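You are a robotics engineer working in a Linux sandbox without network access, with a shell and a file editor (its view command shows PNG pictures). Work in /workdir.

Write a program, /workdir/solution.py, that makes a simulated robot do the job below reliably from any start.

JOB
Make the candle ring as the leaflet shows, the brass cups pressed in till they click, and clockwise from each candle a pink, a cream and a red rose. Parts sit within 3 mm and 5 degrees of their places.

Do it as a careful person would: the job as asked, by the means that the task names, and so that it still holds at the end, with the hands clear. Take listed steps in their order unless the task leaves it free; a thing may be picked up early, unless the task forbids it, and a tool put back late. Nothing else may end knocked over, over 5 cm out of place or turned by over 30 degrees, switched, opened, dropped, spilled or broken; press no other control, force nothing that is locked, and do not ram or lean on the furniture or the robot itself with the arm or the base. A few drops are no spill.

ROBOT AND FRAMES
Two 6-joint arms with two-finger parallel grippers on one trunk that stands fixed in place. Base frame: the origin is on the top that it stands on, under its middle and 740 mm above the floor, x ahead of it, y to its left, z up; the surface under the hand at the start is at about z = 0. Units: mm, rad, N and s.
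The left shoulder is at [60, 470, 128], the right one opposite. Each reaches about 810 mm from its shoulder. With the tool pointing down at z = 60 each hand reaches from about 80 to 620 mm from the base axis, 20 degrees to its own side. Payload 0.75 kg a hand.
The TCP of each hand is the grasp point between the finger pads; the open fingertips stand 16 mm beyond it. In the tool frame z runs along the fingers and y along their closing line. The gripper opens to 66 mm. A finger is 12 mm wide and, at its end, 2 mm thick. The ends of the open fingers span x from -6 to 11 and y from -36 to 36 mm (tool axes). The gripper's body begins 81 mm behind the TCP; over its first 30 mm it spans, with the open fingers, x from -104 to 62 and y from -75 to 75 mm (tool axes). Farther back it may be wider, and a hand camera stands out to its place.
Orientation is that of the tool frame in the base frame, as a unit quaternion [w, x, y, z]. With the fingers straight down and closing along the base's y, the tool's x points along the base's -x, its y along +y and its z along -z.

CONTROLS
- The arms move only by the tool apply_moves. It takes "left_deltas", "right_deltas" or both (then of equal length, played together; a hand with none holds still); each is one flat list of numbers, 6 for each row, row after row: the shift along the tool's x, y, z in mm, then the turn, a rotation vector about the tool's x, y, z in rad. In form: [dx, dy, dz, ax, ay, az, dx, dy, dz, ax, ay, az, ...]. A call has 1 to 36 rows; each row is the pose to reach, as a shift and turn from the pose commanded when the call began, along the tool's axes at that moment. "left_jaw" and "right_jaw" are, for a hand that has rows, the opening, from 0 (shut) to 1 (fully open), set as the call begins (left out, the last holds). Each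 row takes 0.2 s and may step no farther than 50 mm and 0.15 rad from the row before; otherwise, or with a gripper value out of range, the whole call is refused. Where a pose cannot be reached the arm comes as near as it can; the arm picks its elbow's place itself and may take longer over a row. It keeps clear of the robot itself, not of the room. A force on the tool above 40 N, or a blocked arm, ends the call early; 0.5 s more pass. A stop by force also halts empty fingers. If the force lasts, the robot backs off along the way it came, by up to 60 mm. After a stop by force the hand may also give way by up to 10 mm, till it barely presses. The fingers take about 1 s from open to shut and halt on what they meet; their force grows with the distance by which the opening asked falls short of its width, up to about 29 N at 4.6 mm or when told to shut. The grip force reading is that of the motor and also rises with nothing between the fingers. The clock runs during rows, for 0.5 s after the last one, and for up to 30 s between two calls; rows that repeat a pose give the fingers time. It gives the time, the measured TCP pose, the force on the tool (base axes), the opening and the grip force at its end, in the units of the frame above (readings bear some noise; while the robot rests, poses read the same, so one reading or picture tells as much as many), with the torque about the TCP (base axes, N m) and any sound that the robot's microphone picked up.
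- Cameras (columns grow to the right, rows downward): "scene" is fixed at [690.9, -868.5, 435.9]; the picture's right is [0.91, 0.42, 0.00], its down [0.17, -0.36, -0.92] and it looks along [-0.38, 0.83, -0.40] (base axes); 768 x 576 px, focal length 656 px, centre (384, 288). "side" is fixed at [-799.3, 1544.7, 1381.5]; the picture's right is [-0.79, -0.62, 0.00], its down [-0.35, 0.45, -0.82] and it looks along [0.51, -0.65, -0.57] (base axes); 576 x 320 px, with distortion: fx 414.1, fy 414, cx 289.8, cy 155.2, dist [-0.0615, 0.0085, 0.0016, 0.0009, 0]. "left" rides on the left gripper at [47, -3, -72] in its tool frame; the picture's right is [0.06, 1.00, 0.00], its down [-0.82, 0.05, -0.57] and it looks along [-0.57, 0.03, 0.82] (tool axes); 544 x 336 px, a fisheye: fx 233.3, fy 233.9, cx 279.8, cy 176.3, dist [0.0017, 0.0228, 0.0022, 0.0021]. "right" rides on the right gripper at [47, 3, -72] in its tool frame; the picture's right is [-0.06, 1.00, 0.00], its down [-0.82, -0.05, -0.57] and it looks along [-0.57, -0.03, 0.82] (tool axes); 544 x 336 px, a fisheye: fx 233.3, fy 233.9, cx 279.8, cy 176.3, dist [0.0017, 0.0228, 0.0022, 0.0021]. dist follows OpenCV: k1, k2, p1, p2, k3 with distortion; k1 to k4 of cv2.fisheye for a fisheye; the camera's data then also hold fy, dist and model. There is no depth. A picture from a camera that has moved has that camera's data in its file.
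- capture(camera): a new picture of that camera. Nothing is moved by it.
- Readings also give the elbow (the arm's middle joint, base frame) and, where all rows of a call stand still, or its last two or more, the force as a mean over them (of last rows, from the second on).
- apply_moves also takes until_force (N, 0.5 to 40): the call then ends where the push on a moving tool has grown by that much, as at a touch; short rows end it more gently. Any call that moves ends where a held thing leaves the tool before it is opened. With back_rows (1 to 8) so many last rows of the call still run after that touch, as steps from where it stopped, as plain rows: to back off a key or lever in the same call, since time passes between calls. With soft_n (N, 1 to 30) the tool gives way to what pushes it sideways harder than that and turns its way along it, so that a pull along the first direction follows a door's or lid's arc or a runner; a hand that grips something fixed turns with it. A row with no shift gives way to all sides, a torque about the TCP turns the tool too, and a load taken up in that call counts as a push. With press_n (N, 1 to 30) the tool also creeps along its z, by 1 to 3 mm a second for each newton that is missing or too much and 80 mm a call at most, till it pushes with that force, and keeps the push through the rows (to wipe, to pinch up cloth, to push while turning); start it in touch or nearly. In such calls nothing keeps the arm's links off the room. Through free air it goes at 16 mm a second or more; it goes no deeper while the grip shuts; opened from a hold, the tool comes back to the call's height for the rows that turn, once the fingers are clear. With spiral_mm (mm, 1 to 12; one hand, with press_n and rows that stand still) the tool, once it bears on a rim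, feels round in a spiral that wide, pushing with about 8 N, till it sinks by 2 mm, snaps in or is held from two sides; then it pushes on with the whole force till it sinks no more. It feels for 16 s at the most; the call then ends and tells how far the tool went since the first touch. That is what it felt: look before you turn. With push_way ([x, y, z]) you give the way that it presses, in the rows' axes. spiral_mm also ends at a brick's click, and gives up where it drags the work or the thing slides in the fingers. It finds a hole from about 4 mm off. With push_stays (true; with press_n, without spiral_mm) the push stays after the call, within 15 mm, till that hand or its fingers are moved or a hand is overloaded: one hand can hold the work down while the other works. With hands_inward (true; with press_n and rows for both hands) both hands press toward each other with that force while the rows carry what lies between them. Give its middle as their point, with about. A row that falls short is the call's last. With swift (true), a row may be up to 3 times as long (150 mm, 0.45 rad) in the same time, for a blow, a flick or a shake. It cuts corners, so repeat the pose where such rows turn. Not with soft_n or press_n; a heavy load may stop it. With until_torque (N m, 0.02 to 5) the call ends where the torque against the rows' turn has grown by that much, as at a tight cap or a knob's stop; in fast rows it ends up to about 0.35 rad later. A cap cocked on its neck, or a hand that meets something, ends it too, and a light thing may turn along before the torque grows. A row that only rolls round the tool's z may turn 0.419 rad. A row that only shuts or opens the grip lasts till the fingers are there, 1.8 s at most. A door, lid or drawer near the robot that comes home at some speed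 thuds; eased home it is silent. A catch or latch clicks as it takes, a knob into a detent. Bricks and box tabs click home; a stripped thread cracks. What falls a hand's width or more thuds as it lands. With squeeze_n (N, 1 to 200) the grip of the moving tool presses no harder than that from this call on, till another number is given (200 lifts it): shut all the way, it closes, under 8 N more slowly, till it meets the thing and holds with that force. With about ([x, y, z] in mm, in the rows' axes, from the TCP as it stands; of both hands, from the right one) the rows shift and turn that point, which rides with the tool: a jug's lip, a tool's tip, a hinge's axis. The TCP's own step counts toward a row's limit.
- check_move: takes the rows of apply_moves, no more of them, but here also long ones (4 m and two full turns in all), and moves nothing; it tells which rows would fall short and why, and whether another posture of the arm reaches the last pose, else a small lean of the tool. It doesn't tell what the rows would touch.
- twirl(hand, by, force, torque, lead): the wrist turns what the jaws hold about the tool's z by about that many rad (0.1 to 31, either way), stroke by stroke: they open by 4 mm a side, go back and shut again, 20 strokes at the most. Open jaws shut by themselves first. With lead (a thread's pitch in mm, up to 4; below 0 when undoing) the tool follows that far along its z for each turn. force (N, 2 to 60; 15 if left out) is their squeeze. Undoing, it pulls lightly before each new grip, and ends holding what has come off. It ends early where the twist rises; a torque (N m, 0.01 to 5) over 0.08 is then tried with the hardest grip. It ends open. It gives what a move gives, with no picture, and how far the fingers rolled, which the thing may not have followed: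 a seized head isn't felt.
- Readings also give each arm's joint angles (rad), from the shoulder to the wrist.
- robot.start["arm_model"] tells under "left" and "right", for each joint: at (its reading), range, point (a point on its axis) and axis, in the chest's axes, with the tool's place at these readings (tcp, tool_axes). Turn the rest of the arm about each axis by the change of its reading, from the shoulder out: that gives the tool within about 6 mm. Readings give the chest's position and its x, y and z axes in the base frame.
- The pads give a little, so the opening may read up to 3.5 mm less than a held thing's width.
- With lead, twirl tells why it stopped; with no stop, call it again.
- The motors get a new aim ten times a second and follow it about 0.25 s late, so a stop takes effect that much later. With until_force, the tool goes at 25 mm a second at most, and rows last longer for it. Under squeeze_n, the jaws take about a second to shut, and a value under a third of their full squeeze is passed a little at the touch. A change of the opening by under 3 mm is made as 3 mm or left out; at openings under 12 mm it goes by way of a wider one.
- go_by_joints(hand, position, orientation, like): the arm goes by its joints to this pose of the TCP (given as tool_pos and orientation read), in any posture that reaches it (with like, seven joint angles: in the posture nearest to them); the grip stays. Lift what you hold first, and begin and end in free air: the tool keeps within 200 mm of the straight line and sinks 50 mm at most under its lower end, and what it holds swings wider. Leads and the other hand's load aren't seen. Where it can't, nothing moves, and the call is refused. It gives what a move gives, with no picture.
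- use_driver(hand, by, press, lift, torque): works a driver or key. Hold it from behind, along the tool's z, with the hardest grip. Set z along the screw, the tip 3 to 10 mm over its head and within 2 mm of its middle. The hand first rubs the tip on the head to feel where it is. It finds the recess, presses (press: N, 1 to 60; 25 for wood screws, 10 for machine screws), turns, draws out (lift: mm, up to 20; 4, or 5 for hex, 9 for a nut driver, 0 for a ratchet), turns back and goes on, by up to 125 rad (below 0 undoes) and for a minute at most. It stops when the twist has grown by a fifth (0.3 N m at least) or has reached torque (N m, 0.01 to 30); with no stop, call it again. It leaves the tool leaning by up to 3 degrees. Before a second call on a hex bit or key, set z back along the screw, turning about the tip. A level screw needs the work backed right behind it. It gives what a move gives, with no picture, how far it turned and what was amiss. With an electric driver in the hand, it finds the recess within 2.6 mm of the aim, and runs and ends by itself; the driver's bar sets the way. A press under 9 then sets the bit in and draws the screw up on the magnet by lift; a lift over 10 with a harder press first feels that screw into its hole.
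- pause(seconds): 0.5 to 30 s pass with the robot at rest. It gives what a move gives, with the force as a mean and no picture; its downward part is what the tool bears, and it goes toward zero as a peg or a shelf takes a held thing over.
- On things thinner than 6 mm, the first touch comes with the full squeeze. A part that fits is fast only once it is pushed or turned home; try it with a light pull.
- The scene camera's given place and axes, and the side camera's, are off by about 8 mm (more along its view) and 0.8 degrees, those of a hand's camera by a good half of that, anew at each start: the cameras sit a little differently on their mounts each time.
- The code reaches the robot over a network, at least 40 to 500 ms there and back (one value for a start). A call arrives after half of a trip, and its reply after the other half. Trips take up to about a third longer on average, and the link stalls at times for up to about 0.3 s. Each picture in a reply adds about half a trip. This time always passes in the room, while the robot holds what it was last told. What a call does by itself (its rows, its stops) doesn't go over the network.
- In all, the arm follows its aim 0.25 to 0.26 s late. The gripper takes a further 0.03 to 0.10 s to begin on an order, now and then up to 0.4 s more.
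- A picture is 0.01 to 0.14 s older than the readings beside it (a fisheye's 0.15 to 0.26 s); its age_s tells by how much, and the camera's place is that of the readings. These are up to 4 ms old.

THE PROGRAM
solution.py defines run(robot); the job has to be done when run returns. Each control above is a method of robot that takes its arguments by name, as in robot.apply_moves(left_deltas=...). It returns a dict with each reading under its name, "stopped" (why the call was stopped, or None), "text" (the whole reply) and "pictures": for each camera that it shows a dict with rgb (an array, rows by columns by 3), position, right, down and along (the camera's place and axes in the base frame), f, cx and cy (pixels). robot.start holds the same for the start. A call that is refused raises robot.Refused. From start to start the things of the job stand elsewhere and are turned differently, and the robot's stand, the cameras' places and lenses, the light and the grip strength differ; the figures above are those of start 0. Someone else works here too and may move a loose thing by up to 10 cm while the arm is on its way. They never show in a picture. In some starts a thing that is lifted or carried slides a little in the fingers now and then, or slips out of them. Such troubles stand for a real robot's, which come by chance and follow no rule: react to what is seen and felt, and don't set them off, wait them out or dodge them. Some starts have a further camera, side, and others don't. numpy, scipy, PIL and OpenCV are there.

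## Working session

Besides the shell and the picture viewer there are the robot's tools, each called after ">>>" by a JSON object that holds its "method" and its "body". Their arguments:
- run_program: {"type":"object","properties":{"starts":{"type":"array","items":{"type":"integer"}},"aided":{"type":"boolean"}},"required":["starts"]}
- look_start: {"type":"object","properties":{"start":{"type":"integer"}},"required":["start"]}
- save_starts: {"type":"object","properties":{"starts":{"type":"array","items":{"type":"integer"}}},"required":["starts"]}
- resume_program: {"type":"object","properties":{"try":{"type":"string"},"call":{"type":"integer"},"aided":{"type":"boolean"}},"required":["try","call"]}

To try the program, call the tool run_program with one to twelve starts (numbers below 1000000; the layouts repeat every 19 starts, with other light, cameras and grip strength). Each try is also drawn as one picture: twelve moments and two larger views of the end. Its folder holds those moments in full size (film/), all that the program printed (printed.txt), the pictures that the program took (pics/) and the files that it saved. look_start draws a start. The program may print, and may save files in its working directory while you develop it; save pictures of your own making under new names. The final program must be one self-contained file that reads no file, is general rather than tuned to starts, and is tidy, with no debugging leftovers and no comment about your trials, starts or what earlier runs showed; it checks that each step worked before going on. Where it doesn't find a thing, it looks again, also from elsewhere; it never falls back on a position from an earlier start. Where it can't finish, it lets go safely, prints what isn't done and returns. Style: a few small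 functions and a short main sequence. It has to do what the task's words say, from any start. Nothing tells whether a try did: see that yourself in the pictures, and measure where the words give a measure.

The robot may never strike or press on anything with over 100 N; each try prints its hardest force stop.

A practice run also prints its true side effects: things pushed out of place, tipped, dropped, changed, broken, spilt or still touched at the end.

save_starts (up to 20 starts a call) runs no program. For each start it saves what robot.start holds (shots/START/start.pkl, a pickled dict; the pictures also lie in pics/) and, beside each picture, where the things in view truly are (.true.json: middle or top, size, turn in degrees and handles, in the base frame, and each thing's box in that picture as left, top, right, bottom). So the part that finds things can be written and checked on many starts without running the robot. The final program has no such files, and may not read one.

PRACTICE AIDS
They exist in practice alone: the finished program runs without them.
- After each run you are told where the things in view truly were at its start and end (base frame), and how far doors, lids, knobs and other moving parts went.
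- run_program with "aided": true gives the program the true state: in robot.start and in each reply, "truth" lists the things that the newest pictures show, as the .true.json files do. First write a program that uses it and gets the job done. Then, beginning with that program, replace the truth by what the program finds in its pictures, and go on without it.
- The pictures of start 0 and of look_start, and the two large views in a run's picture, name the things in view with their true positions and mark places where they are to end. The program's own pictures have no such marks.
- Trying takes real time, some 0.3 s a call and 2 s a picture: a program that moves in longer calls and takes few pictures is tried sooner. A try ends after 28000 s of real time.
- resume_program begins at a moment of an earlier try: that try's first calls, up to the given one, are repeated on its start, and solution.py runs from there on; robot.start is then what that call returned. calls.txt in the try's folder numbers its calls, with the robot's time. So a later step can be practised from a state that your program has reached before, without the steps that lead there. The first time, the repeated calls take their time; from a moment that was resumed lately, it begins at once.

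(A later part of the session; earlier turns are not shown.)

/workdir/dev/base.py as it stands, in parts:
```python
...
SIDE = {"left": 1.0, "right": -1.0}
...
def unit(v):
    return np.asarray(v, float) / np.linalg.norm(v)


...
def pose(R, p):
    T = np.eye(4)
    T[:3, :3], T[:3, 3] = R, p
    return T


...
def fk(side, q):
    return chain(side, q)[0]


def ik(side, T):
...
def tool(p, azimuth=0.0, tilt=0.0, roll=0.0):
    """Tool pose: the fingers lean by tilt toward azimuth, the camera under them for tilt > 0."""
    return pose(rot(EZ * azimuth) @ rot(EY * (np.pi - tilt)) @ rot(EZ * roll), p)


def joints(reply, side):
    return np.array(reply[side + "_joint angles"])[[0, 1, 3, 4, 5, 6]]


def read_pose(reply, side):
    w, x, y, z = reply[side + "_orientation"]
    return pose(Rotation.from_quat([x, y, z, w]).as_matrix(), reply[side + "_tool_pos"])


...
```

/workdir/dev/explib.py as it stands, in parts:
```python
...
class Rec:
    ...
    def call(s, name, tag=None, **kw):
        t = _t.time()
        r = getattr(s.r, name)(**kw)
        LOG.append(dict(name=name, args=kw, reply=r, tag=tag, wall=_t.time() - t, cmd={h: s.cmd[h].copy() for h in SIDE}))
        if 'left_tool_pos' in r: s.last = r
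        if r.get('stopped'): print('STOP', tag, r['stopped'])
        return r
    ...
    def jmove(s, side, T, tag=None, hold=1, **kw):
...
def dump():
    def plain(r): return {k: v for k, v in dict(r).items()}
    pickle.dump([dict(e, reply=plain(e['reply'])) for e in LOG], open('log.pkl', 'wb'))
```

>>> {"method": "run_program", "body": {"starts": [0], "aided": true}}

```text
start 0: the program ran to its end; ended at 84 s after 79 calls; force stops 0; side effects: none; picture: runs/002_start0/film.png
truly, at the start (base frame, mm): moss ring middle [355.0, -5.0, 18.0], turned -90.0 degrees; leaf collar middle [138.0, -146.0, 8.0], turned -147.0 degrees; candle middle [405.0, -202.0, 61.0], turned -93.0 degrees; leaf collar middle [180.0, -266.0, 8.0], turned 177.0 degrees; candle middle [401.0, -270.0, 61.0], turned -93.0 degrees; leaf collar middle [368.0, -453.0, 8.0], turned 136.0 degrees; candle middle [397.0, -338.0, 61.0], turned -93.0 degrees; rose head middle [151.0, 22.0, 22.0], turned -173.0 degrees; rose head middle [382.0, 452.0, 21.0], turned 74.0 degrees; rose head middle [430.0, 193.0, 47.0], turned -39.0 degrees; rose head middle [103.0, 130.0, 22.0], turned -104.0 degrees; rose head middle [352.0, 474.0, 21.0], turned -66.0 degrees; rose head middle [337.0, 338.0, 47.0], turned -95.0 degrees; rose head middle [449.0, 353.0, 22.0], turned 35.0 degrees; rose head middle [334.0, 192.0, 47.0], turned 47.0 degrees; rose head middle [131.0, 273.0, 22.0], turned 78.0 degrees
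truly, at the end (base frame, mm): moss ring middle [355.0, -5.0, 18.0], turned -90.0 degrees; leaf collar middle [138.0, -146.0, 8.0], turned -147.0 degrees; candle middle [405.0, -202.0, 61.0], turned -93.0 degrees; leaf collar middle [180.0, -266.0, 8.0], turned 177.0 degrees; candle middle [401.0, -270.0, 61.0], turned -93.0 degrees; leaf collar middle [368.0, -453.0, 8.0], turned 136.0 degrees; candle middle [397.0, -338.0, 61.0], turned -93.0 degrees; rose head middle [151.0, 22.0, 22.0], turned -173.0 degrees; rose head middle [382.0, 452.0, 21.0], turned 74.0 degrees; rose head middle [430.0, 193.0, 47.0], turned -39.0 degrees; rose head middle [103.0, 130.0, 22.0], turned -104.0 degrees; rose head middle [352.0, 474.0, 21.0], turned -66.0 degrees; rose head middle [337.0, 338.0, 47.0], turned -95.0 degrees; rose head middle [449.0, 353.0, 22.0], turned 35.0 degrees; rose head middle [334.0, 192.0, 47.0], turned 47.0 degrees; rose head middle [131.0, 273.0, 22.0], turned 78.0 degrees
-0.002, 1.073, 0.007] [-2.1, -2.2, -2.8] 0.66 61.4
2 [330. -40. 144.] [329.0, -42.0, 136.7] [1.011, 0.34, 0.0, 1.44, -0.002, 1.079, 0.007] [-2.0, -4.0, -2.9] 0.48 62.5
2 [330. -40. 145.] [328.8, -42.1, 137.0] [1.011, 0.34, 0.0, 1.44, -0.002, 1.08, 0.007] [-1.5, -3.1, -3.6] 0.46 63.5
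2 [330. -40. 146.] [328.9, -42.0, 138.0] [1.011, 0.34, 0.0, 1.436, -0.002, 1.082, 0.007] [-2.3, -4.1, -4.0] 0.48 64.5
2 [330. -40. 145.] [329.0, -41.8, 138.4] [1.011, 0.34, 0.0, 1.436, -0.002, 1.082, 0.007] [0.1, -0.4, -1.5] 0.47 65.5
2 [330. -40. 144.] [329.0, -41.3, 138.6] [1.011, 0.339, 0.0, 1.435, -0.002, 1.082, 0.007] [-0.3, 0.0, -1.2] 0.64 66.6
2 [330. -40. 143.] [329.0, -41.2, 138.8] [1.011, 0.339, 0.0, 1.435, -0.002, 1.082, 0.007] [0.9, 0.7, -0.8] 0.47 67.6
2 [330. -40. 142.] [329.4, -40.7, 139.1] [1.011, 0.339, 0.0, 1.435, -0.002, 1.079, 0.009] [1.4, 3.6, 1.5] 0.45 68.6
2 [330. -40. 141.] [329.6, -40.5, 139.2] [1.011, 0.339, 0.0, 1.436, -0.002, 1.077, 0.009] [1.3, 2.6, 1.1] 0.46 69.7
2 [330. -40. 140.] [329.8, -40.2, 139.2] [1.011, 0.339, 0.0, 1.436, -0.002, 1.073, 0.009] [1.4, 2.9, 1.2] 0.52 70.8
2 [330. -40. 139.] [329.7, -40.2, 139.1] [1.011, 0.339, 0.0, 1.436, -0.002, 1.073, 0.009] [1.8, 2.8, 1.0] 0.65 71.9
2 [330. -40. 138.] [330.1, -39.7, 138.6] [1.011, 0.339, 0.0, 1.438, -0.002, 1.066, 0.009] [2.6, 4.8, 3.7] 0.48 72.9
2 [330. -40. 137.] [330.4, -39.3, 138.6] [1.011, 0.339, 0.0, 1.44, -0.002, 1.063, 0.009] [2.3, 4.2, 2.7] 0.5 74.0
2 [330. -40. 136.] [330.3, -39.1, 138.4] [1.011, 0.339, 0.0, 1.442, -0.002, 1.059, 0.009] [2.6, 4.5, 3.9] 0.5 75.0
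2 [330. -40. 135.] [330.3, -39.3, 138.1] [1.011, 0.339, 0.0, 1.442, -0.002, 1.059, 0.009] [3.1, 3.8, 2.8] 0.46 76.1
2 [330. -40. 134.] [330.7, -38.9, 137.7] [1.011, 0.339, 0.0, 1.443, -0.002, 1.054, 0.009] [2.6, 4.3, 3.0] 0.55 77.1
2 [330. -40. 135.] [330.3, -39.2, 137.0] [1.011, 0.339, 0.0, 1.445, -0.002, 1.054, 0.009] [3.7, 4.9, 2.4] 0.41 78.1
2 [330. -40. 136.] [330.2, -39.4, 136.7] [1.011, 0.339, 0.0, 1.447, -0.002, 1.054, 0.009] [2.4, 2.3, 1.0] 0.42 79.2
2 [330. -40. 137.] [330.0, -39.6, 136.5] [1.011, 0.339, 0.0, 1.447, -0.002, 1.054, 0.009] [1.0, 2.2, -0.4] 0.42 80.2
2 [330. -40. 138.] [329.6, -40.4, 136.2] [1.011, 0.339, 0.0, 1.447, -0.002, 1.059, 0.009] [-0.1, 0.5, -0.6] 0.42 81.3
2 [330. -40. 139.] [329.3, -40.8, 136.2] [1.011, 0.339, 0.0, 1.447, -0.002, 1.063, 0.009] [-0.4, -1.5, -2.7] 0.56 82.3
2 [330. -40. 140.] [329.1, -41.3, 136.5] [1.011, 0.339, 0.0, 1.445, -0.002, 1.068, 0.009] [-3.2, -5.9, -3.6] 0.41 83.3
```

```bash
cd /workdir/runs/002_start0; ls . pics film; head -c 9000 printed.txt; head -8 calls.txt | cut -c1-300
```

```text
.:
calls.txt
film
film.png
log.pkl
pics
printed.txt
solution.py

film:
00_0s.png
01_8s.png
02_13s.png
03_24s.png
04_29s.png
05_40s.png
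06_45s.png
07_55s.png
08_60s.png
09_71s.png
10_76s.png
11_84s.png

pics:
000_left.json
000_left.png
000_right.json
000_right.png
000_scene.json
000_scene.png
000_side.json
000_side.png
002_left.json
002_left.png
007_right.json
007_right.png
008_scene.json
008_scene.png
/workdir/runs/002_start0 ['.link', 'solution.py', 'printed.txt', 'pics']
time: 1.9
left_tool_pos: [250.4, 378.7, 279.0]
left_orientation: [-0.001, 0.198, 0.98, -0.003]
left_ft_force: [4.4, -3.6, 4.3]
left_moment: [0.14, 0.21, 0.01]
left_finger_gap: 66.0
left_finger_force: 0.0
left_joint angles: [0.442, -0.471, 0.0, 1.854, 0.005, 1.763, 0.045]
left_elbow: [-14.9, 504.8, 421.9]
right_tool_pos: [286.0, -47.0, 269.5]
right_orientation: [-0.004, -0.002, 1.0, -0.006]
right_ft_force: [2.6, 7.3, 5.5]
right_moment: [-0.18, 0.05, -0.01]
right_finger_gap: 66.0
right_finger_force: 0.0
right_joint angles: [1.079, 0.539, 0.0, 0.641, 0.002, 1.976, 1.077]
right_elbow: [157.2, -289.0, 354.9]
left joints allow a turn about the tool's z of: [2.967, -2.967]
chest position: [-0.0, 0.1, 128.3]
chest axes: [[1.0, 0.0, 0.0], [0.0, 1.0, 0.0], [0.0, 0.0, 1.0]] [] 0.8676295280456543
taken ['stopped', 'text', 'taken', 'truth', 'pictures'] 0.7045724391937256
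time: 4.2
left_tool_pos: [250.2, 378.9, 278.6]
left_orientation: [-0.002, 0.197, 0.98, -0.002]
left_ft_force: [3.3, -2.8, 3.5]
left_mean force: [3.8, -2.45, 4.4]
left_moment: [0.1, 0.13, 0.04]
left_finger_gap: 66.0
left_finger_force: 0.0
left_joint angles: [0.442, -0.471, 0.0, 1.855, 0.005, 1.761, 0.045]
left_elbow: [-15.2, 506.1, 422.0]
right_tool_pos: [286.0, -47.0, 269.4]
right_orientation: [-0.004, -0.002, 1.0, -0.006]
right_ft_force: [2.7, 6.5, 5.2]
right_mean force: [3.4, 6.51, 4.88]
right_moment: [-0.17, 0.02, -0.02]
right_finger_gap: 66.0
right_finger_force: 0.0
right_joint angles: [1.079, 0.539, 0.0, 0.642, 0.002, 1.976, 1.077]
right_elbow: [157.2, -289.0, 354.9]
chest position: [-0.0, 0.1, 128.3]
chest axes: [[1.0, 0.0, 0.0], [0.0, 1.0, 0.0], [0.0, 0.0, 1.0]] 0.7840824127197266
right hand would fall short: row 1 (row 1: joint 5 at its end (1 is at the shoulder); short by 875.0 mm and 0.0 rad; no clear posture reaches the last pose from here) 0.25501513481140137
time: 7.2
left_tool_pos: [249.8, 378.9, 278.3]
left_orientation: [-0.002, 0.197, 0.98, -0.002]
left_ft_force: [2.9, -2.2, 2.3]
left_moment: [0.11, 0.11, 0.05]
left_finger_gap: 66.0
left_finger_force: 0.1
left_joint angles: [0.44, -0.473, 0.0, 1.857, 0.007, 1.761, 0.044]
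left_elbow: [-15.9, 506.0, 422.1]
right_tool_pos: [329.5, -38.9, 128.6]
right_orientation: [0.12, -0.474, 0.87, 0.066]
right_ft_force: [5.0, 10.6, 1.7]
right_moment: [-0.21, 0.12, -0.03]
right_finger_gap: 66.0
right_finger_force: 0.0
right_joint angles: [1.014, 0.361, 0.0, 1.433, -0.003, 1.073, 0.017]
right_elbow: [145.8, -333.0, 388.0]
right joints allow a turn about the tool's z of: [2.967, -2.967]
chest position: [-0.0, 0.1, 128.3]
chest axes: [[1.0, 0.0, 0.0], [0.0, 1.0, 0.0], [0.0, 0.0, 1.0]] 1.1582071781158447
0 [331. -40. 140.] [329.5, -39.3, 128.7] [1.012, 0.36, 0.0, 1.436, -0.003, 1.072, 0.01] [3.3, 6.2, -0.3] 0.51 9.3
0 [332. -40. 140.] [330.1, -39.7, 129.1] [1.011, 0.36, 0.0, 1.436, -0.003, 1.072, 0.009] [1.5, 3.9, -1.0] 0.43 10.3
0 [333. -40. 140.] [332.1, -40.9, 129.2] [1.007, 0.36, 0.0, 1.436, -0.002, 1.072, 0.003] [1.0, 3.3, -2.1] 0.43 11.4
0 [334. -40. 140.] [332.6, -41.1, 129.6] [1.005, 0.358, 0.0, 1.436, -0.002, 1.072, 0.002] [-1.9, -2.0, -3.8] 0.43 12.4
0 [335. -40. 140.] [333.7, -41.7, 130.1] [1.002, 0.358, 0.0, 1.435, 0.0, 1.072, -0.002] [-1.9, -0.1, -2.1] 0.44 13.4
0 [336. -40. 140.] [334.4, -41.6, 130.5] [1.002, 0.358, 0.0, 1.435, 0.0, 1.072, -0.002] [-2.7, -2.2, -4.9] 0.54 14.4
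0 [335. -40. 140.] [334.5, -41.5, 131.0] [1.0, 0.358, 0.0, 1.433, 0.0, 1.072, -0.002] [-1.7, -3.0, -4.1] 0.44 15.5
0 [334. -40. 140.] [334.6, -41.3, 131.7] [1.0, 0.358, 0.0, 1.431, 0.0, 1.072, -0.002] [0.5, 1.3, -1.9] 0.43 16.5
0 [333. -40. 140.] [333.9, -41.1, 131.8] [1.002, 0.356, 0.0, 1.431, 0.0, 1.072, -0.002] [1.4, 1.5, -2.4] 0.46 17.6
0 [332. -40. 140.] [333.2, -40.3, 132.1] [1.004, 0.356, 0.0, 1.431, 0.0, 1.072, 0.002] [4.3, 6.8, 0.2] 0.47 18.6
0 [331. -40. 140.] [331.9, -39.6, 132.1] [1.007, 0.356, 0.0, 1.431, 0.0, 1.072, 0.003] [4.1, 6.9, 0.7] 0.61 19.7
0 [330. -40. 140.] [331.7, -39.7, 132.1] [1.007, 0.356, 0.0, 1.433, 0.0, 1.072, 0.003] [5.7, 8.4, 1.1] 0.45 20.7
0 [329. -40. 140.] [330.4, -39.5, 131.7] [1.011, 0.354, 0.0, 1.435, 0.0, 1.072, 0.009] [6.5, 8.4, 2.0] 0.45 21.7
0 [328. -40. 140.] [330.1, -39.5, 131.7] [1.011, 0.354, 0.0, 1.435, 0.0, 1.072, 0.009] [6.3, 8.1, 1.0] 0.45 22.8
0 [327. -40. 140.] [328.5, -39.9, 130.1] [1.014, 0.354, 0.0, 1.44, -0.002, 1.072, 0.012] [6.8, 9.2, 1.9] 0.43 23.8
0 [326. -40. 140.] [326.8, -39.2, 130.1] [1.016, 0.353, 0.0, 1.442, -0.002, 1.07, 0.016] [6.3, 10.3, 0.3] 0.58 24.8
0 [325. -40. 140.] [326.1, -39.7, 130.0] [1.018, 0.351, 0.0, 1.445, -0.003, 1.07, 0.017] [7.0, 9.7, 1.1] 0.44 25.9
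0 [324. -40. 140.] [325.5, -40.1, 129.3] [1.018, 0.349, 0.0, 1.45, -0.003, 1.066, 0.017] [7.6, 10.4, 1.4] 0.43 26.9
0 [325. -40. 140.] [325.4, -40.2, 129.4] [1.019, 0.349, 0.0, 1.45, -0.003, 1.066, 0.017] [4.7, 6.8, -0.2] 0.44 27.9
0 [326. -40. 140.] [325.4, -40.2, 129.6] [1.019, 0.349, 0.0, 1.45, -0.003, 1.066, 0.017] [4.8, 6.0, -1.3] 0.48 28.9
0 [327. -40. 140.] [325.8, -40.5, 129.8] [1.018, 0.347, 0.0, 1.45, -0.003, 1.066, 0.017] [1.1, 2.3, -2.8] 0.58 30.0
0 [328. -40. 140.] [326.2, -40.8, 130.2] [1.016, 0.347, 0.0, 1.45, -0.003, 1.066, 0.016] [1.6, 2.7, -1.6] 0.46 31.0
0 [329. -40. 140.] [327.4, -41.3, 130.6] [1.014, 0.347, 0.0, 1.45, -0.003, 1.066, 0.014] [-0.8, -0.3, -3.3] 0.44 32.0
0 [330. -40. 140.] [327.9, -41.4, 131.1] [1.014, 0.347, 0.0, 1.449, -0.003, 1.066, 0.012] [-2.9, -2.6, -3.0] 0.44 33.1
1 [330. -39. 140.] [328.4, -40.5, 132.5] [1.012, 0.346, 0.0, 1.445, -0.003, 1.066, 0.012] [-3.6, -4.3, -3.5] 0.45 34.1
1 [330. -38. 140.] [328.6, -40.3, 133.0] [1.012, 0.346, 0.0, 1.445, -0.003, 1.066, 0.012] [-2.1, -3.1, -4.4] 0.62 35.1
1 [330. -37. 140.] [329.3, -39.7, 134.5] [1.012, 0.346, 0.0, 1.44, -0.003, 1.068, 0.012] [-2.8, -4.8, -3.8] 0.45 36.2
1 [330. -36. 140.] [329.7, -39.2, 136.1] [1.012, 0.346, 0.0, 1.436, -0.003, 1.072, 0.012] [-3.4, -5.8, -4.0] 0.45 37.2
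1 [330. -35. 140.] [330.4, -37.6, 139.0] [1.012, 0.346, 0.0, 1.426, -0.003, 1.073, 0.012] [-4.0, -7.4, -3.4] 0.46 38.3
1 [330. -34. 140.] [330.2, -36.8, 140.1] [1.014, 0.346, 0.0, 1.424, -0.003, 1.075, 0.012] [-4.0, -7.1, -2.4] 0.52 39.5
1 [330. -35. 140.] [330.6, -36.3, 141.1] [1.014, 0.346, 0.0, 1.421, -0.003, 1.075, 0.012] [-2.5, -5.0, -2.8] 0.58 40.5
1 [330. -36. 140.] [330.6, -36.2, 141.3] [1.014, 0.346, 0.0, 1.419, -0.003, 1.077, 0.012] [-0.6, -0.2, -0.6] 0.42 41.6
1 [330. -37. 140.] [330.6, -36.3, 141.2] [1.014, 0.346, 0.0, 1.419, -0.003, 1.077, 0.012] [1.9, 2.8, 1.9] 0.42 42.6
1 [330. -38. 140.] [330.3, -36.7, 140.3] [1.014, 0.346, 0.0, 1.421, -0.003, 1.075, 0.012] [2.7, 5.6, 2.3] 0.45 43.6
1 [330. -39. 140.] [329.5, -37.8, 138.2] [1.014, 0.346, 0.0, 1.428, -0.003, 1.073, 0.012] [3.6, 6.3, 2.7] 0.48 44.8
1 [330. -40. 140.] [328.9, -38.9, 136.2] [1.014, 0.346, 0.0, 1.435, -0.003, 1.072, 0.012] [4.5, 7.3, 2.1] 0.63 45.8
1 [330. -41. 140.] [328.8, -39.7, 135.3] [1.014, 0.346, 0.0, 1.438, -0.003, 1.07, 0.012] [4.5, 6.7, 1.6] 0.41 46.8
1 [330. -42. 140.] [329.3, -40.6, 134.0] [1.012, 0.346, 0.0, 1.442, -0.003, 1.07, 0.009] [4.6, 8.0, 2.0] 0.43 47.9
1 [330. -43. 140.] [329.6, -41.3, 133.4] [1.011, 0.346, 0.0, 1.445, -0.002, 1.068, 0.009] [5.1, 8.7, 1.6] 0.41 48.9
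1 [330. -44. 140.] [329.0, -42.4, 131.6] [1.011, 0.344, 0.0, 1.452, -0.002, 1.065, 0.009] [5.5, 8.8, 1.1] 0.42 49.9
1 [330. -45. 140.] [329.3, -42.9, 131.2] [1.009, 0.344, 0.0, 1.454, -0.002, 1.063, 0.007] [4.9, 9.0, 2.1] 0.67 51.0
1 [330. -46. 140.] [330.1, -44.2, 130.4] [1.005, 0.344, 0.0, 1.456, -0.002, 1.063, 0.003] [5.3, 8.6, 1.0] 2.12 52.0
1 [330. -45. 140.] [330.1, -44.4, 130.4] [1.005, 0.342, 0.0, 1.457, -0.002, 1.063, 0.003] [4.7, 8.6, 0.1] 0.47 53.0
1 [330. -44. 140.] [330.1, -44.5, 130.6] [1.005, 0.342, 0.0, 1.457, -0.002, 1.063, 0.003] [1.0, 2.4, -1.2] 0.48 54.1
1 [330. -43. 140.] [330.1, -44.4, 130.9] [1.005, 0.342, 0.0, 1.457, -0.002, 1.063, 0.003] [1.0, 1.4, -2.2] 0.47 55.1
1 [330. -42. 140.] [329.8, -44.0, 131.3] [1.007, 0.342, 0.0, 1.457, -0.002, 1.063, 0.003] [-0.9, -1.6, -3.6] 0.73 56.2
1 [330. -41. 140.] [329.8, -42.5, 133.5] [1.009, 0.34, 0.0, 1.45, -0.002, 1.065, 0.005] [-2.6, -4.8, -4.1] 0.47 57.2
1 [330. -40. 140.] [329.7, -42.2, 133.9] [1.009, 0.34, 0.0, 1.45, -0.002, 1.065, 0.005] [-1.3, -2.1, -2.9] 0.45 58.2
2 [330. -40. 141.] [329.3, -41.7, 134.5] [1.011, 0.34, 0.0, 1.447, -0.002, 1.066, 0.007] [-1.2, -3.1, -4.0] 0.5 59.3
2 [330. -40. 142.] [329.1, -41.6, 136.0] [1.011, 0.34, 0.0, 1.443, -0.002, 1.073, 0.007] [-2.6, -4.8, -4.2] 0.52 60.4
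2 [330. -40. 143.] [329.2, -41.5, 136.5] [1.011, 0.34, 0.0, 1.442, -0.002, 1.073, 0.007] [-2.1, -2.2, -2.8] 0.66 61.4
2 [330. -40. 144.] [329.0, -42.0, 136.7] [1.011, 0.34, 0.0, 1.44, -0.002, 1.079, 0.007] [-2.0, -4.0, -2.9] 0.48 62.5
2 [330. -40. 145.] [328.8, -42.1, 137.0] [1.011, 0.34, 0.0, 1.44, -0.002, 1.08, 0.007] [-1.5, -3.1, -3.6] 0.46 63.5
2 [330. -40. 146.] [328.9, -42.0, 138.0] [1.011, 0.34, 0.0, 1.436, -0.002, 1.082, 0.007] [-2.3, -4.1, -4.0] 01 1.9 s apply_moves
2 2.2 s capture
3 4.2 s pause
4 4.6 s check_move
5 7.2 s apply_moves
6 7.5 s capture
7 8.1 s capture
8 9.3 s apply_moves
```

```bash
cd /workdir; python3 -c "import matplotlib; print(matplotlib.__version__)"; python3 -c "import torch" ; python3 -c "import mujoco"; pip list 2>/dev/null | head -40; cat > dev/plot.py <<'EOF'
import numpy as np, cv2
def plots(series, fn, w=520, h=260, cols=3):
    """series: list of (title, [(x,y),...])"""
    ims=[]
    C=[(200,0,0),(0,0,220),(0,150,0),(0,140,255),(160,0,160),(0,0,0),(150,150,0)]
    for title, ss in series:
        im=np.full((h,w,3),255,np.uint8)
        X=np.concatenate([np.asarray(s[0],float) for s in ss]); Y=np.concatenate([np.asarray(s[1],float) for s in ss])
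        x0,x1,y0,y1=X.min(),X.max()+1e-9,Y.min(),Y.max()+1e-9
        for k,s in enumerate(ss):
            P=np.c_[60+(np.asarray(s[0])-x0)/(x1-x0)*(w-70),h-25-(np.asarray(s[1])-y0)/(y1-y0)*(h-50)].astype(np.int32)
            if len(s)<3: cv2.polylines(im,[P],False,C[k%7],1,cv2.LINE_AA)
            for p in P: cv2.circle(im,tuple(int(v) for v in p),2,C[k%7],-1)
        for f in np.linspace(0,1,5):
            yy=int(h-25-f*(h-50)); cv2.putText(im,'%.4g'%(y0+f*(y1-y0)),(2,yy+4),0,.38,(0,0,0)); cv2.line(im,(55,yy),(60,yy),(0,0,0))
            cv2.putText(im,'%.4g'%(x0+f*(x1-x0)),(int(45+f*(w-80)),h-8),0,.38,(0,0,0))
        cv2.putText(im,title,(70,15),0,.5,(0,0,0)); ims.append(im)
    while len(ims)%cols: ims.append(np.full((h,w,3),255,np.uint8))
    cv2.imwrite(fn,np.vstack([np.hstack(ims[i:i+cols]) for i in range(0,len(ims),cols)]))
EOF
python3 -c "
import pickle,sys
sys.path.insert(0,'dev')
from base import *
from plot import *
L=pickle.load(open('runs/002_start0/log.pkl','rb'))
E=[e for e in L[5:] if e['name']=='apply_moves']
c=np.array([ik('right',e['cmd']['right']) for e in E]);m=np.array([ik('right',read_pose(e['reply'],'right')) for e in E]);j=np.array([joints(e['reply'],'right') for e in E])
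t=np.arange(len(E))
plots([('q%d'%i,[(t,c[:,i]),(t,m[:,i]),(t,j[:,i])]) for i in range(6)],'v/a.png')
print(L[6]['reply']['truth'])
" | cut -c1-1500
```

```text
[{'name': 'moss ring', 'centre': [355.0, -5.0, 18.0], 'size': [240.0, 240.0, 36.0], 'yaw': -90.0, 'tilt': 0, 'foot_top_z': [0.0, 36.0]}, {'name': 'leaf collar', 'centre': [138.0, -146.0, 8.0], 'size': [69.0, 69.0, 16.0], 'yaw': -147.0, 'tilt': 0, 'foot_top_z': [0.0, 16.0]}, {'name': 'candle', 'centre': [405.0, -202.0, 61.0], 'size': [20.0, 20.0, 110.0], 'yaw': -93.0, 'tilt': 0, 'foot_top_z': [6.0, 116.0]}, {'name': 'leaf collar', 'centre': [180.0, -266.0, 8.0], 'size': [69.0, 69.0, 16.0], 'yaw': 177.0, 'tilt': 0, 'foot_top_z': [0.0, 16.0]}, {'name': 'candle', 'centre': [401.0, -270.0, 61.0], 'size': [20.0, 20.0, 110.0], 'yaw': -93.0, 'tilt': 0, 'foot_top_z': [6.0, 116.0]}, {'name': 'leaf collar', 'centre': [368.0, -453.0, 8.0], 'size': [69.0, 69.0, 16.0], 'yaw': 136.0, 'tilt': 0, 'foot_top_z': [0.0, 16.0]}, {'name': 'candle', 'centre': [397.0, -338.0, 61.0], 'size': [20.0, 20.0, 110.0], 'yaw': -93.0, 'tilt': 0, 'foot_top_z': [6.0, 116.0]}, {'name': 'rose head', 'centre': [151.0, 22.0, 22.0], 'size': [43.0, 43.0, 84.0], 'yaw': -173.0, 'tilt': 90, 'foot_top_z': [0.0, 43.0]}, {'name': 'rose head', 'centre': [382.0, 452.0, 21.0], 'size': [43.0, 43.0, 84.0], 'yaw': 74.0, 'tilt': 90, 'foot_top_z': [-6.0, 47.0]}, {'name': 'rose head', 'centre': [430.0, 193.0, 47.0], 'size': [43.0, 43.0, 84.0], 'yaw': -39.0, 'tilt': 90, 'foot_top_z': [16.0, 77.0]}, {'name': 'rose head', 'centre': [103.0, 130.0, 22.0], 'size': [43.0, 43.0, 84.0], 'yaw': -104.0, 'tilt': 90, 'foot_top_z': [0.0, 43.0]}, Traceback (most recent call last):
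  File "<string>", line 1, in <module>
    import matplotlib; print(matplotlib.__version__)
    ^^^^^^^^^^^^^^^^^
ModuleNotFoundError: No module named 'matplotlib'
Traceback (most recent call last):
  File "<string>", line 1, in <module>
    import torch
ModuleNotFoundError: No module named 'torch'
```

View /workdir/v/a.png

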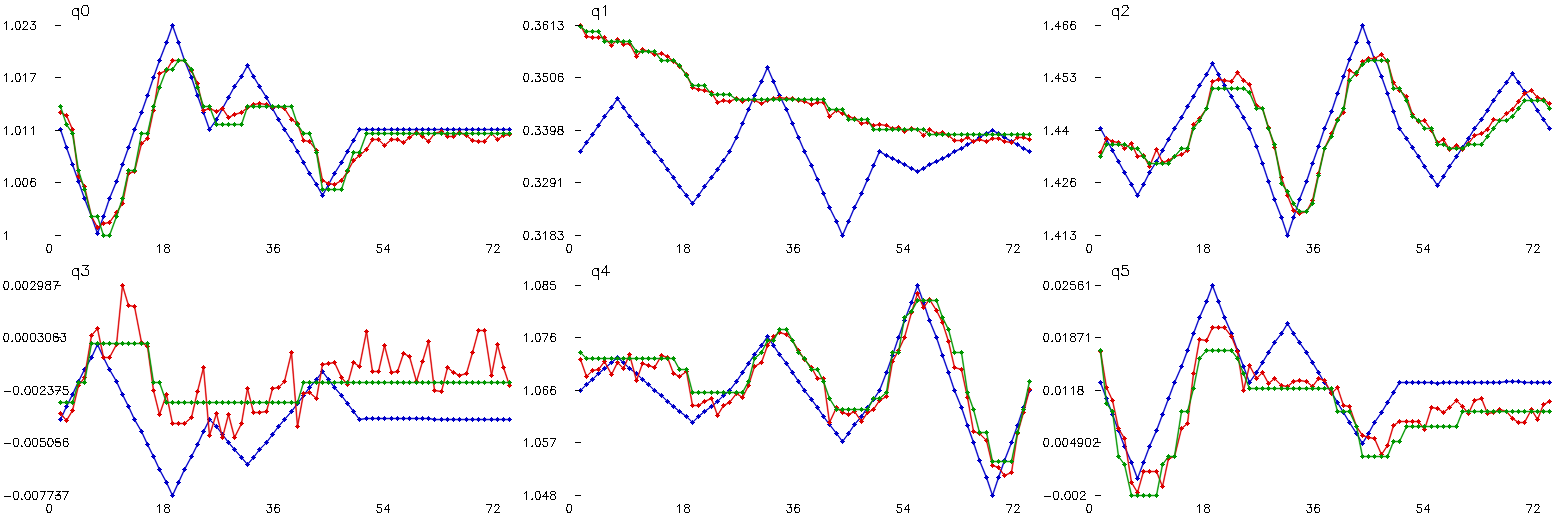

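View /workdir/runs/002_start0/pics/007_right.png

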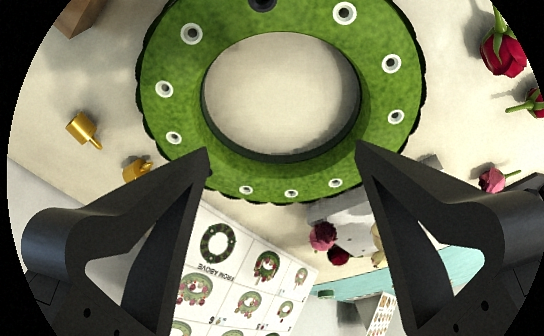

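```bash
cd /workdir/dev && cat > e2.py <<'EOF'
def body(T):
    P = np.array([[x, y, z] for x in (-104, 62) for y in (-75, 75) for z in (-81, -130)] + [[0, 36, 16], [0, -36, 16]])
    return P @ T[:3, :3].T + T[:3, 3]
def safe(side, q):
    B = body(fk(side, q))
    return B[:, 2].min() > 135 and (B[:, 0] - 0.4 * np.minimum(B[:, 2], 300)).max() < 440 and B[:, 0].min() > 40
def run(robot):
    r = Rec(robot)
    rng = np.random.default_rng(1)
    ring = np.array([t['centre'] for t in robot.start['truth'] if t['name'] == 'moss ring'][0]) + [0, 0, 18]
    try:
        for side, other in (('right', 'left'), ('left', 'right')):
            r.jmove(other, tool([280, 430 * SIDE[other], 280], 0))
            n = 0
            while n < 45:
                q0 = ik(side, r.cmd[side])
                p = np.array([rng.uniform(120, 480), SIDE[side] * rng.uniform(-100, 280), rng.uniform(150, 300)])
                T = tool(p, rng.uniform(-3.14, 3.14), rng.uniform(-0.8, 0.8), rng.normal() * .2)
                q = ik(side, T)
                if q is None or abs(q[3]) > 1.7 or q[4] < .35 or abs(q[5]) > 2.8 or q[4] > 2.1: continue
                c = np.linalg.inv(T) @ np.r_[ring, 1]
                v = c[:3] - [47, 0, -72]
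                d = unit(v)
                if not (0.0 < d @ [.82, 0, .57] < 0.5 and abs(d[1]) < .5 and d @ [-.57, 0, .82] > .5 and np.linalg.norm(v) < 400): continue
                if not all(safe(side, q0 + (q - q0) * k) for k in np.linspace(0, 1, 12)): continue
                r.jmove(side, T, hold=2, tag='cal')
                r.call('capture', camera=side, tag='cal')
                if n % 5 == 0: r.call('capture', camera='scene', tag='scene')
                n += 1
    finally:
        dump()
EOF
cat base.py explib.py e2.py > ../solution.py
```

```text
(no output)
```

>>> {"method": "run_program", "body": {"starts": [0,9,13], "aided": true}}

```text
start 0: the program ran to its end; ended at 482 s after 205 calls; force stops 0; side effects: none; picture: runs/003_start0/film.png
truly, at the start (base frame, mm): moss ring middle [355.0, -5.0, 18.0], turned -90.0 degrees; leaf collar middle [138.0, -146.0, 8.0], turned -147.0 degrees; candle middle [405.0, -202.0, 61.0], turned -93.0 degrees; leaf collar middle [180.0, -266.0, 8.0], turned 177.0 degrees; candle middle [401.0, -270.0, 61.0], turned -93.0 degrees; leaf collar middle [368.0, -453.0, 8.0], turned 136.0 degrees; candle middle [397.0, -338.0, 61.0], turned -93.0 degrees; rose head middle [151.0, 22.0, 22.0], turned -173.0 degrees; rose head middle [382.0, 452.0, 21.0], turned 74.0 degrees; rose head middle [430.0, 193.0, 47.0], turned -39.0 degrees; rose head middle [103.0, 130.0, 22.0], turned -104.0 degrees; rose head middle [352.0, 474.0, 21.0], turned -66.0 degrees; rose head middle [337.0, 338.0, 47.0], turned -95.0 degrees; rose head middle [449.0, 353.0, 22.0], turned 35.0 degrees; rose head middle [334.0, 192.0, 47.0], turned 47.0 degrees; rose head middle [131.0, 273.0, 22.0], turned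 78.0 degrees
truly, at the end (base frame, mm): moss ring middle [355.0, -5.0, 18.0], turned -90.0 degrees; leaf collar middle [138.0, -146.0, 8.0], turned -147.0 degrees; candle middle [405.0, -202.0, 61.0], turned -93.0 degrees; leaf collar middle [180.0, -266.0, 8.0], turned 177.0 degrees; candle middle [401.0, -270.0, 61.0], turned -93.0 degrees; leaf collar middle [368.0, -453.0, 8.0], turned 136.0 degrees; candle middle [397.0, -338.0, 61.0], turned -93.0 degrees; rose head middle [151.0, 22.0, 22.0], turned -173.0 degrees; rose head middle [382.0, 452.0, 21.0], turned 74.0 degrees; rose head middle [430.0, 193.0, 47.0], turned -39.0 degrees; rose head middle [103.0, 130.0, 22.0], turned -104.0 degrees; rose head middle [352.0, 474.0, 21.0], turned -66.0 degrees; rose head middle [337.0, 338.0, 47.0], turned -95.0 degrees; rose head middle [449.0, 353.0, 22.0], turned 35.0 degrees; rose head middle [334.0, 192.0, 47.0], turned 47.0 degrees; rose head middle [131.0, 273.0, 22.0], turned 78.0 degrees

start 9: the program ran to its end; ended at 437 s after 205 calls; force stops 0; side effects: none; picture: runs/003_start9/film.png
truly, at the start (base frame, mm): moss ring middle [355.0, -5.0, 18.0], turned -90.0 degrees; leaf collar middle [234.0, -199.0, 8.0], turned -80.0 degrees; candle middle [429.0, -207.0, 61.0], turned -90.0 degrees; leaf collar middle [115.0, -37.0, 8.0], turned 28.0 degrees; candle middle [429.0, -275.0, 61.0], turned -90.0 degrees; leaf collar middle [224.0, -379.0, 8.0], turned -44.0 degrees; candle middle [429.0, -343.0, 61.0], turned -90.0 degrees; rose head middle [337.0, 265.0, 47.0], turned -90.0 degrees; rose head middle [202.0, 453.0, 22.0], turned 0.0 degrees; rose head middle [119.0, 160.0, 22.0], turned 50.0 degrees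; rose head middle [287.0, 476.0, 22.0], turned -17.0 degrees; rose head middle [488.0, 383.0, 22.0], turned -2.0 degrees; rose head middle [354.0, 436.0, 21.0], turned -118.0 degrees; rose head middle [476.0, 269.0, 24.0], turned 96.0 degrees; rose head middle [386.0, 155.0, 27.0], turned 39.0 degrees; rose head middle [137.0, 274.0, 22.0], turned 89.0 degrees
truly, at the end (base frame, mm): moss ring middle [355.0, -5.0, 18.0], turned -90.0 degrees; leaf collar middle [234.0, -199.0, 8.0], turned -80.0 degrees; candle middle [429.0, -207.0, 61.0], turned -90.0 degrees; leaf collar middle [115.0, -37.0, 8.0], turned 28.0 degrees; candle middle [429.0, -275.0, 61.0], turned -90.0 degrees; leaf collar middle [224.0, -379.0, 8.0], turned -44.0 degrees; candle middle [429.0, -343.0, 61.0], turned -90.0 degrees; rose head middle [337.0, 265.0, 47.0], turned -90.0 degrees; rose head middle [202.0, 453.0, 22.0], turned 0.0 degrees; rose head middle [119.0, 160.0, 22.0], turned 50.0 degrees; rose head middle [287.0, 476.0, 22.0], turned -17.0 degrees; rose head middle [488.0, 383.0, 22.0], turned -2.0 degrees; rose head middle [354.0, 436.0, 21.0], turned -118.0 degrees; rose head middle [476.0, 269.0, 24.0], turned 96.0 degrees; rose head middle [386.0, 155.0, 27.0], turned 39.0 degrees; rose head middle [137.0, 274.0, 22.0], turned 89.0 degrees

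start 13: the program crashed; ended at 2 s after 1 calls; force stops 0; side effects: none; picture: runs/003_start13/film.png
truly, at the start (base frame, mm): moss ring middle [340.0, -2.0, 18.0], turned -88.0 degrees; leaf collar middle [279.0, -413.0, 8.0], turned -81.0 degrees; candle middle [429.0, -207.0, 61.0], turned -90.0 degrees; leaf collar middle [281.0, -291.0, 8.0], turned 88.0 degrees; candle middle [429.0, -275.0, 61.0], turned -90.0 degrees; leaf collar middle [56.0, -274.0, 8.0], turned -76.0 degrees; candle middle [429.0, -343.0, 61.0], turned -90.0 degrees; rose head middle [496.0, 235.0, 22.0], turned 87.0 degrees; rose head middle [110.0, 286.0, 22.0], turned 174.0 degrees; rose head middle [414.0, 451.0, 22.0], turned 90.0 degrees; rose head middle [200.0, 210.0, 25.0], turned -61.0 degrees; rose head middle [496.0, 125.0, 22.0], turned -1.0 degrees; rose head middle [210.0, 448.0, 22.0], turned 95.0 degrees; rose head middle [451.0, 339.0, 26.0], turned 124.0 degrees; rose head middle [123.0, -12.0, 22.0], turned -42.0 degrees; rose head middle [312.0, 431.0, 22.0], turned 154.0 degrees
truly, at the end (base frame, mm): moss ring middle [340.0, -2.0, 18.0], turned -88.0 degrees; leaf collar middle [279.0, -413.0, 8.0], turned -81.0 degrees; candle middle [429.0, -207.0, 61.0], turned -90.0 degrees; leaf collar middle [281.0, -291.0, 8.0], turned 88.0 degrees; candle middle [429.0, -275.0, 61.0], turned -90.0 degrees; leaf collar middle [56.0, -274.0, 8.0], turned -76.0 degrees; candle middle [429.0, -343.0, 61.0], turned -90.0 degrees; rose head middle [496.0, 235.0, 22.0], turned 87.0 degrees; rose head middle [110.0, 286.0, 22.0], turned 174.0 degrees; rose head middle [414.0, 451.0, 22.0], turned 90.0 degrees; rose head middle [200.0,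 210.0, 25.0], turned -61.0 degrees; rose head middle [496.0, 125.0, 22.0], turned -1.0 degrees; rose head middle [210.0, 448.0, 22.0], turned 95.0 degrees; rose head middle [451.0, 339.0, 26.0], turned 124.0 degrees; rose head middle [123.0, -12.0, 22.0], turned -42.0 degrees; rose head middle [312.0, 431.0, 22.0], turned 154.0 degrees
Traceback (most recent call last):
  File "solution.py", line 149, in run
    if not all(safe(side, q0 + (q - q0) * k) for k in np.linspace(0, 1, 12)): continue
           ~~~^^^^^^^^^^^^^^^^^^^^^^^^^^^^^^^^^^^^^^^^^^^^^^^^^^^^^^^^^^^^^^
  File "solution.py", line 149, in <genexpr>
    if not all(safe(side, q0 + (q - q0) * k) for k in np.linspace(0, 1, 12)): continue
                                ~~^~~~
TypeError: unsupported operand type(s) for -: 'float' and 'NoneType'
```

```bash
cd /workdir; cat > dev/sheet.py <<'EOF'
import sys, pickle, cv2, numpy as np
def sheet(ims, fn, cols=3, labels=None, scale=1):
    out=[]
    h=max(i.shape[0] for i in ims); w=max(i.shape[1] for i in ims)
    for k,im in enumerate(ims):
        if im.ndim==2: im=np.dstack([im]*3)
        o=np.zeros((h,w,3),np.uint8); o[:im.shape[0],:im.shape[1]]=im[:,:,::-1]
        if scale!=1: o=cv2.resize(o,None,fx=scale,fy=scale,interpolation=cv2.INTER_CUBIC if scale>1 else cv2.INTER_AREA)
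        if labels is not None: cv2.putText(o,str(labels[k]),(4,16),0,.5,(0,0,0),3); cv2.putText(o,str(labels[k]),(4,16),0,.5,(0,255,255),1)
        out.append(o)
    while len(out)%cols: out.append(out[0]*0)
    cv2.imwrite(fn,np.vstack([np.hstack(out[i:i+cols]) for i in range(0,len(out),cols)]))
def pics(run):
    L=pickle.load(open(f'/workdir/runs/{run}/log.pkl','rb'))
    return L,[(i,e,c,p) for i,e in enumerate(L) if e['name']=='capture' for c,p in e['reply']['pictures'].items()]
EOF
python3 -c "
import sys; sys.path.insert(0,'dev')
from sheet import *
L,P=pics('003_start0')
H=[p for p in P if p[2]!='scene']
sheet([p[3]['rgb'] for p in H[::8]],'v/a.png',3,[p[0] for p in H[::8]])
print(sum(e.get('wall',0) for e in L))
"
```

```text
288.5943076610565
```

View /workdir/v/a.png

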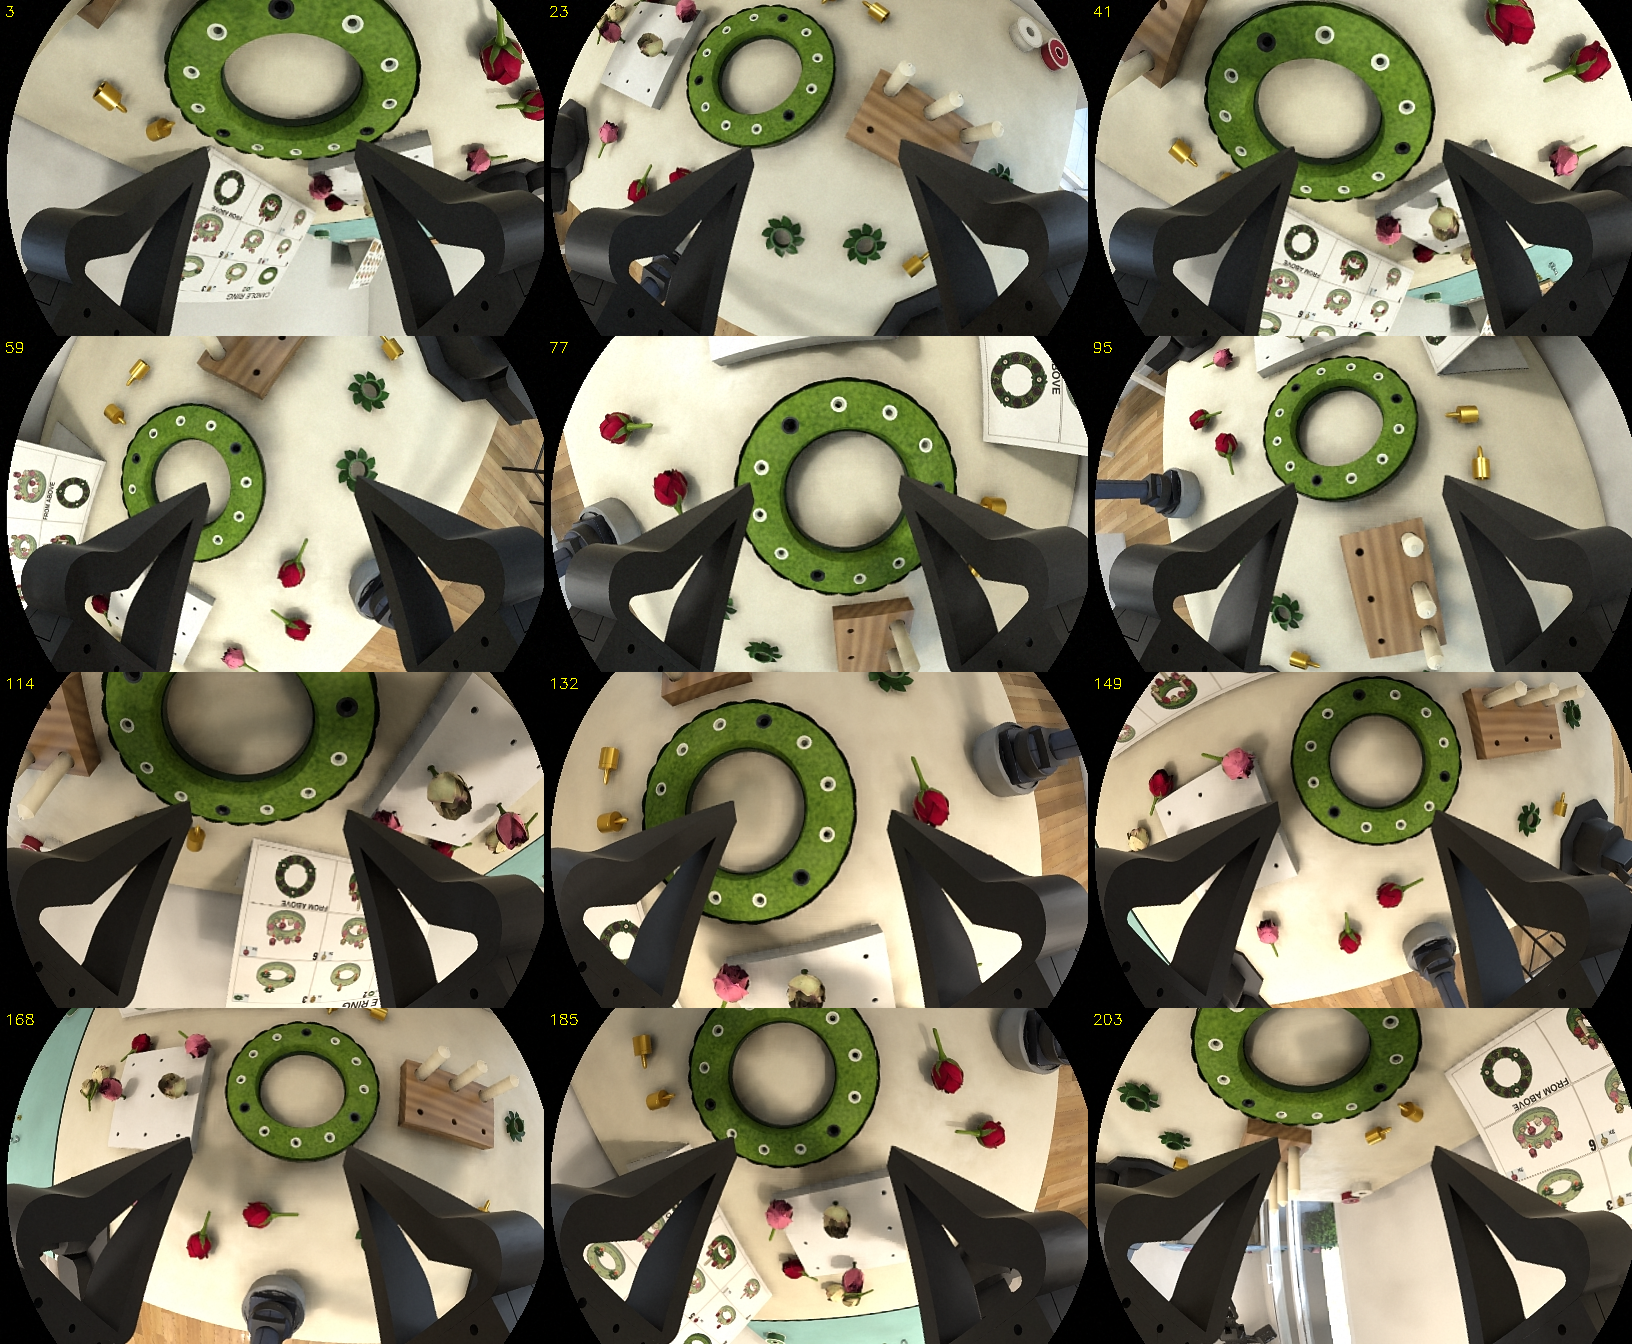

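```bash
cd /workdir; cat > dev/cam.py <<'EOF'
from base import *
class View:
    def __init__(self, pic, T=None):
        self.rgb = pic["rgb"]
        self.f = np.array([pic["f"], pic.get("fy", pic["f"])])
        self.c = np.array([pic["cx"], pic["cy"]])
        self.fish = pic.get("model") == "fisheye"
        self.k = np.array(pic["dist"][:4]) if self.fish else None
        U, _, V = np.linalg.svd(np.array([pic["right"], pic["down"], pic["along"]]).T)
        self.read = pose(U @ V, pic["position"])
        self.T = self.read if T is None else T

    def bend(self, a):
        b = a * a
        return a * (1 + b * (self.k[0] + b * (self.k[1] + b * (self.k[2] + b * self.k[3]))))

    def pixels(self, P, T=None):
        T = self.T if T is None else T
        C = (np.asarray(P, float) - T[:3, 3]) @ T[:3, :3]
        if not self.fish:
            return C[..., :2] / C[..., 2:] * self.f + self.c
        r = np.hypot(C[..., 0], C[..., 1]) + 1e-9
        return C[..., :2] * (self.bend(np.arctan2(r, C[..., 2])) / r)[..., None] * self.f + self.c

    def rays(self, uv, T=None):
        T = self.T if T is None else T
        m = (np.asarray(uv, float) - self.c) / self.f
        r = np.hypot(m[..., 0], m[..., 1]) + 1e-9
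        if self.fish:
            table = np.linspace(0, 1.6, 800)
            a = np.interp(r, self.bend(table), table)
        else:
            a = np.arctan(r)
        return np.concatenate([m * (np.sin(a) / r)[..., None], np.cos(a)[..., None]], -1) @ T[:3, :3].T

    def on_plane(self, uv, z):
        d = self.rays(uv)
        return self.T[:3, 3] + d * ((z - self.T[2, 3]) / d[..., 2])[..., None]

    def sample(self, P, img=None):
        uv = self.pixels(P).astype(np.float32)
        return cv2.remap(self.rgb if img is None else img, uv[..., 0], uv[..., 1], cv2.INTER_LINEAR)

def grid(c, half, step, z):
    a = np.arange(-half, half + step / 2, step)
    X, Y = np.meshgrid(c[0] + a, c[1] - a)
    return np.stack([X, Y, np.full_like(X, z)], -1)
EOF
python3 -c "
import sys; sys.path.insert(0,'dev')
from sheet import *
from cam import *
L,P=pics('003_start0')
H={p[0]:p for p in P if p[2]!='scene'}
ims=[View(H[i][3]).sample(grid((355,-5),135,.35,36)) for i in (77,114)]
sheet(ims,'v/a.png',2)
"
```

```text
(no output)
```

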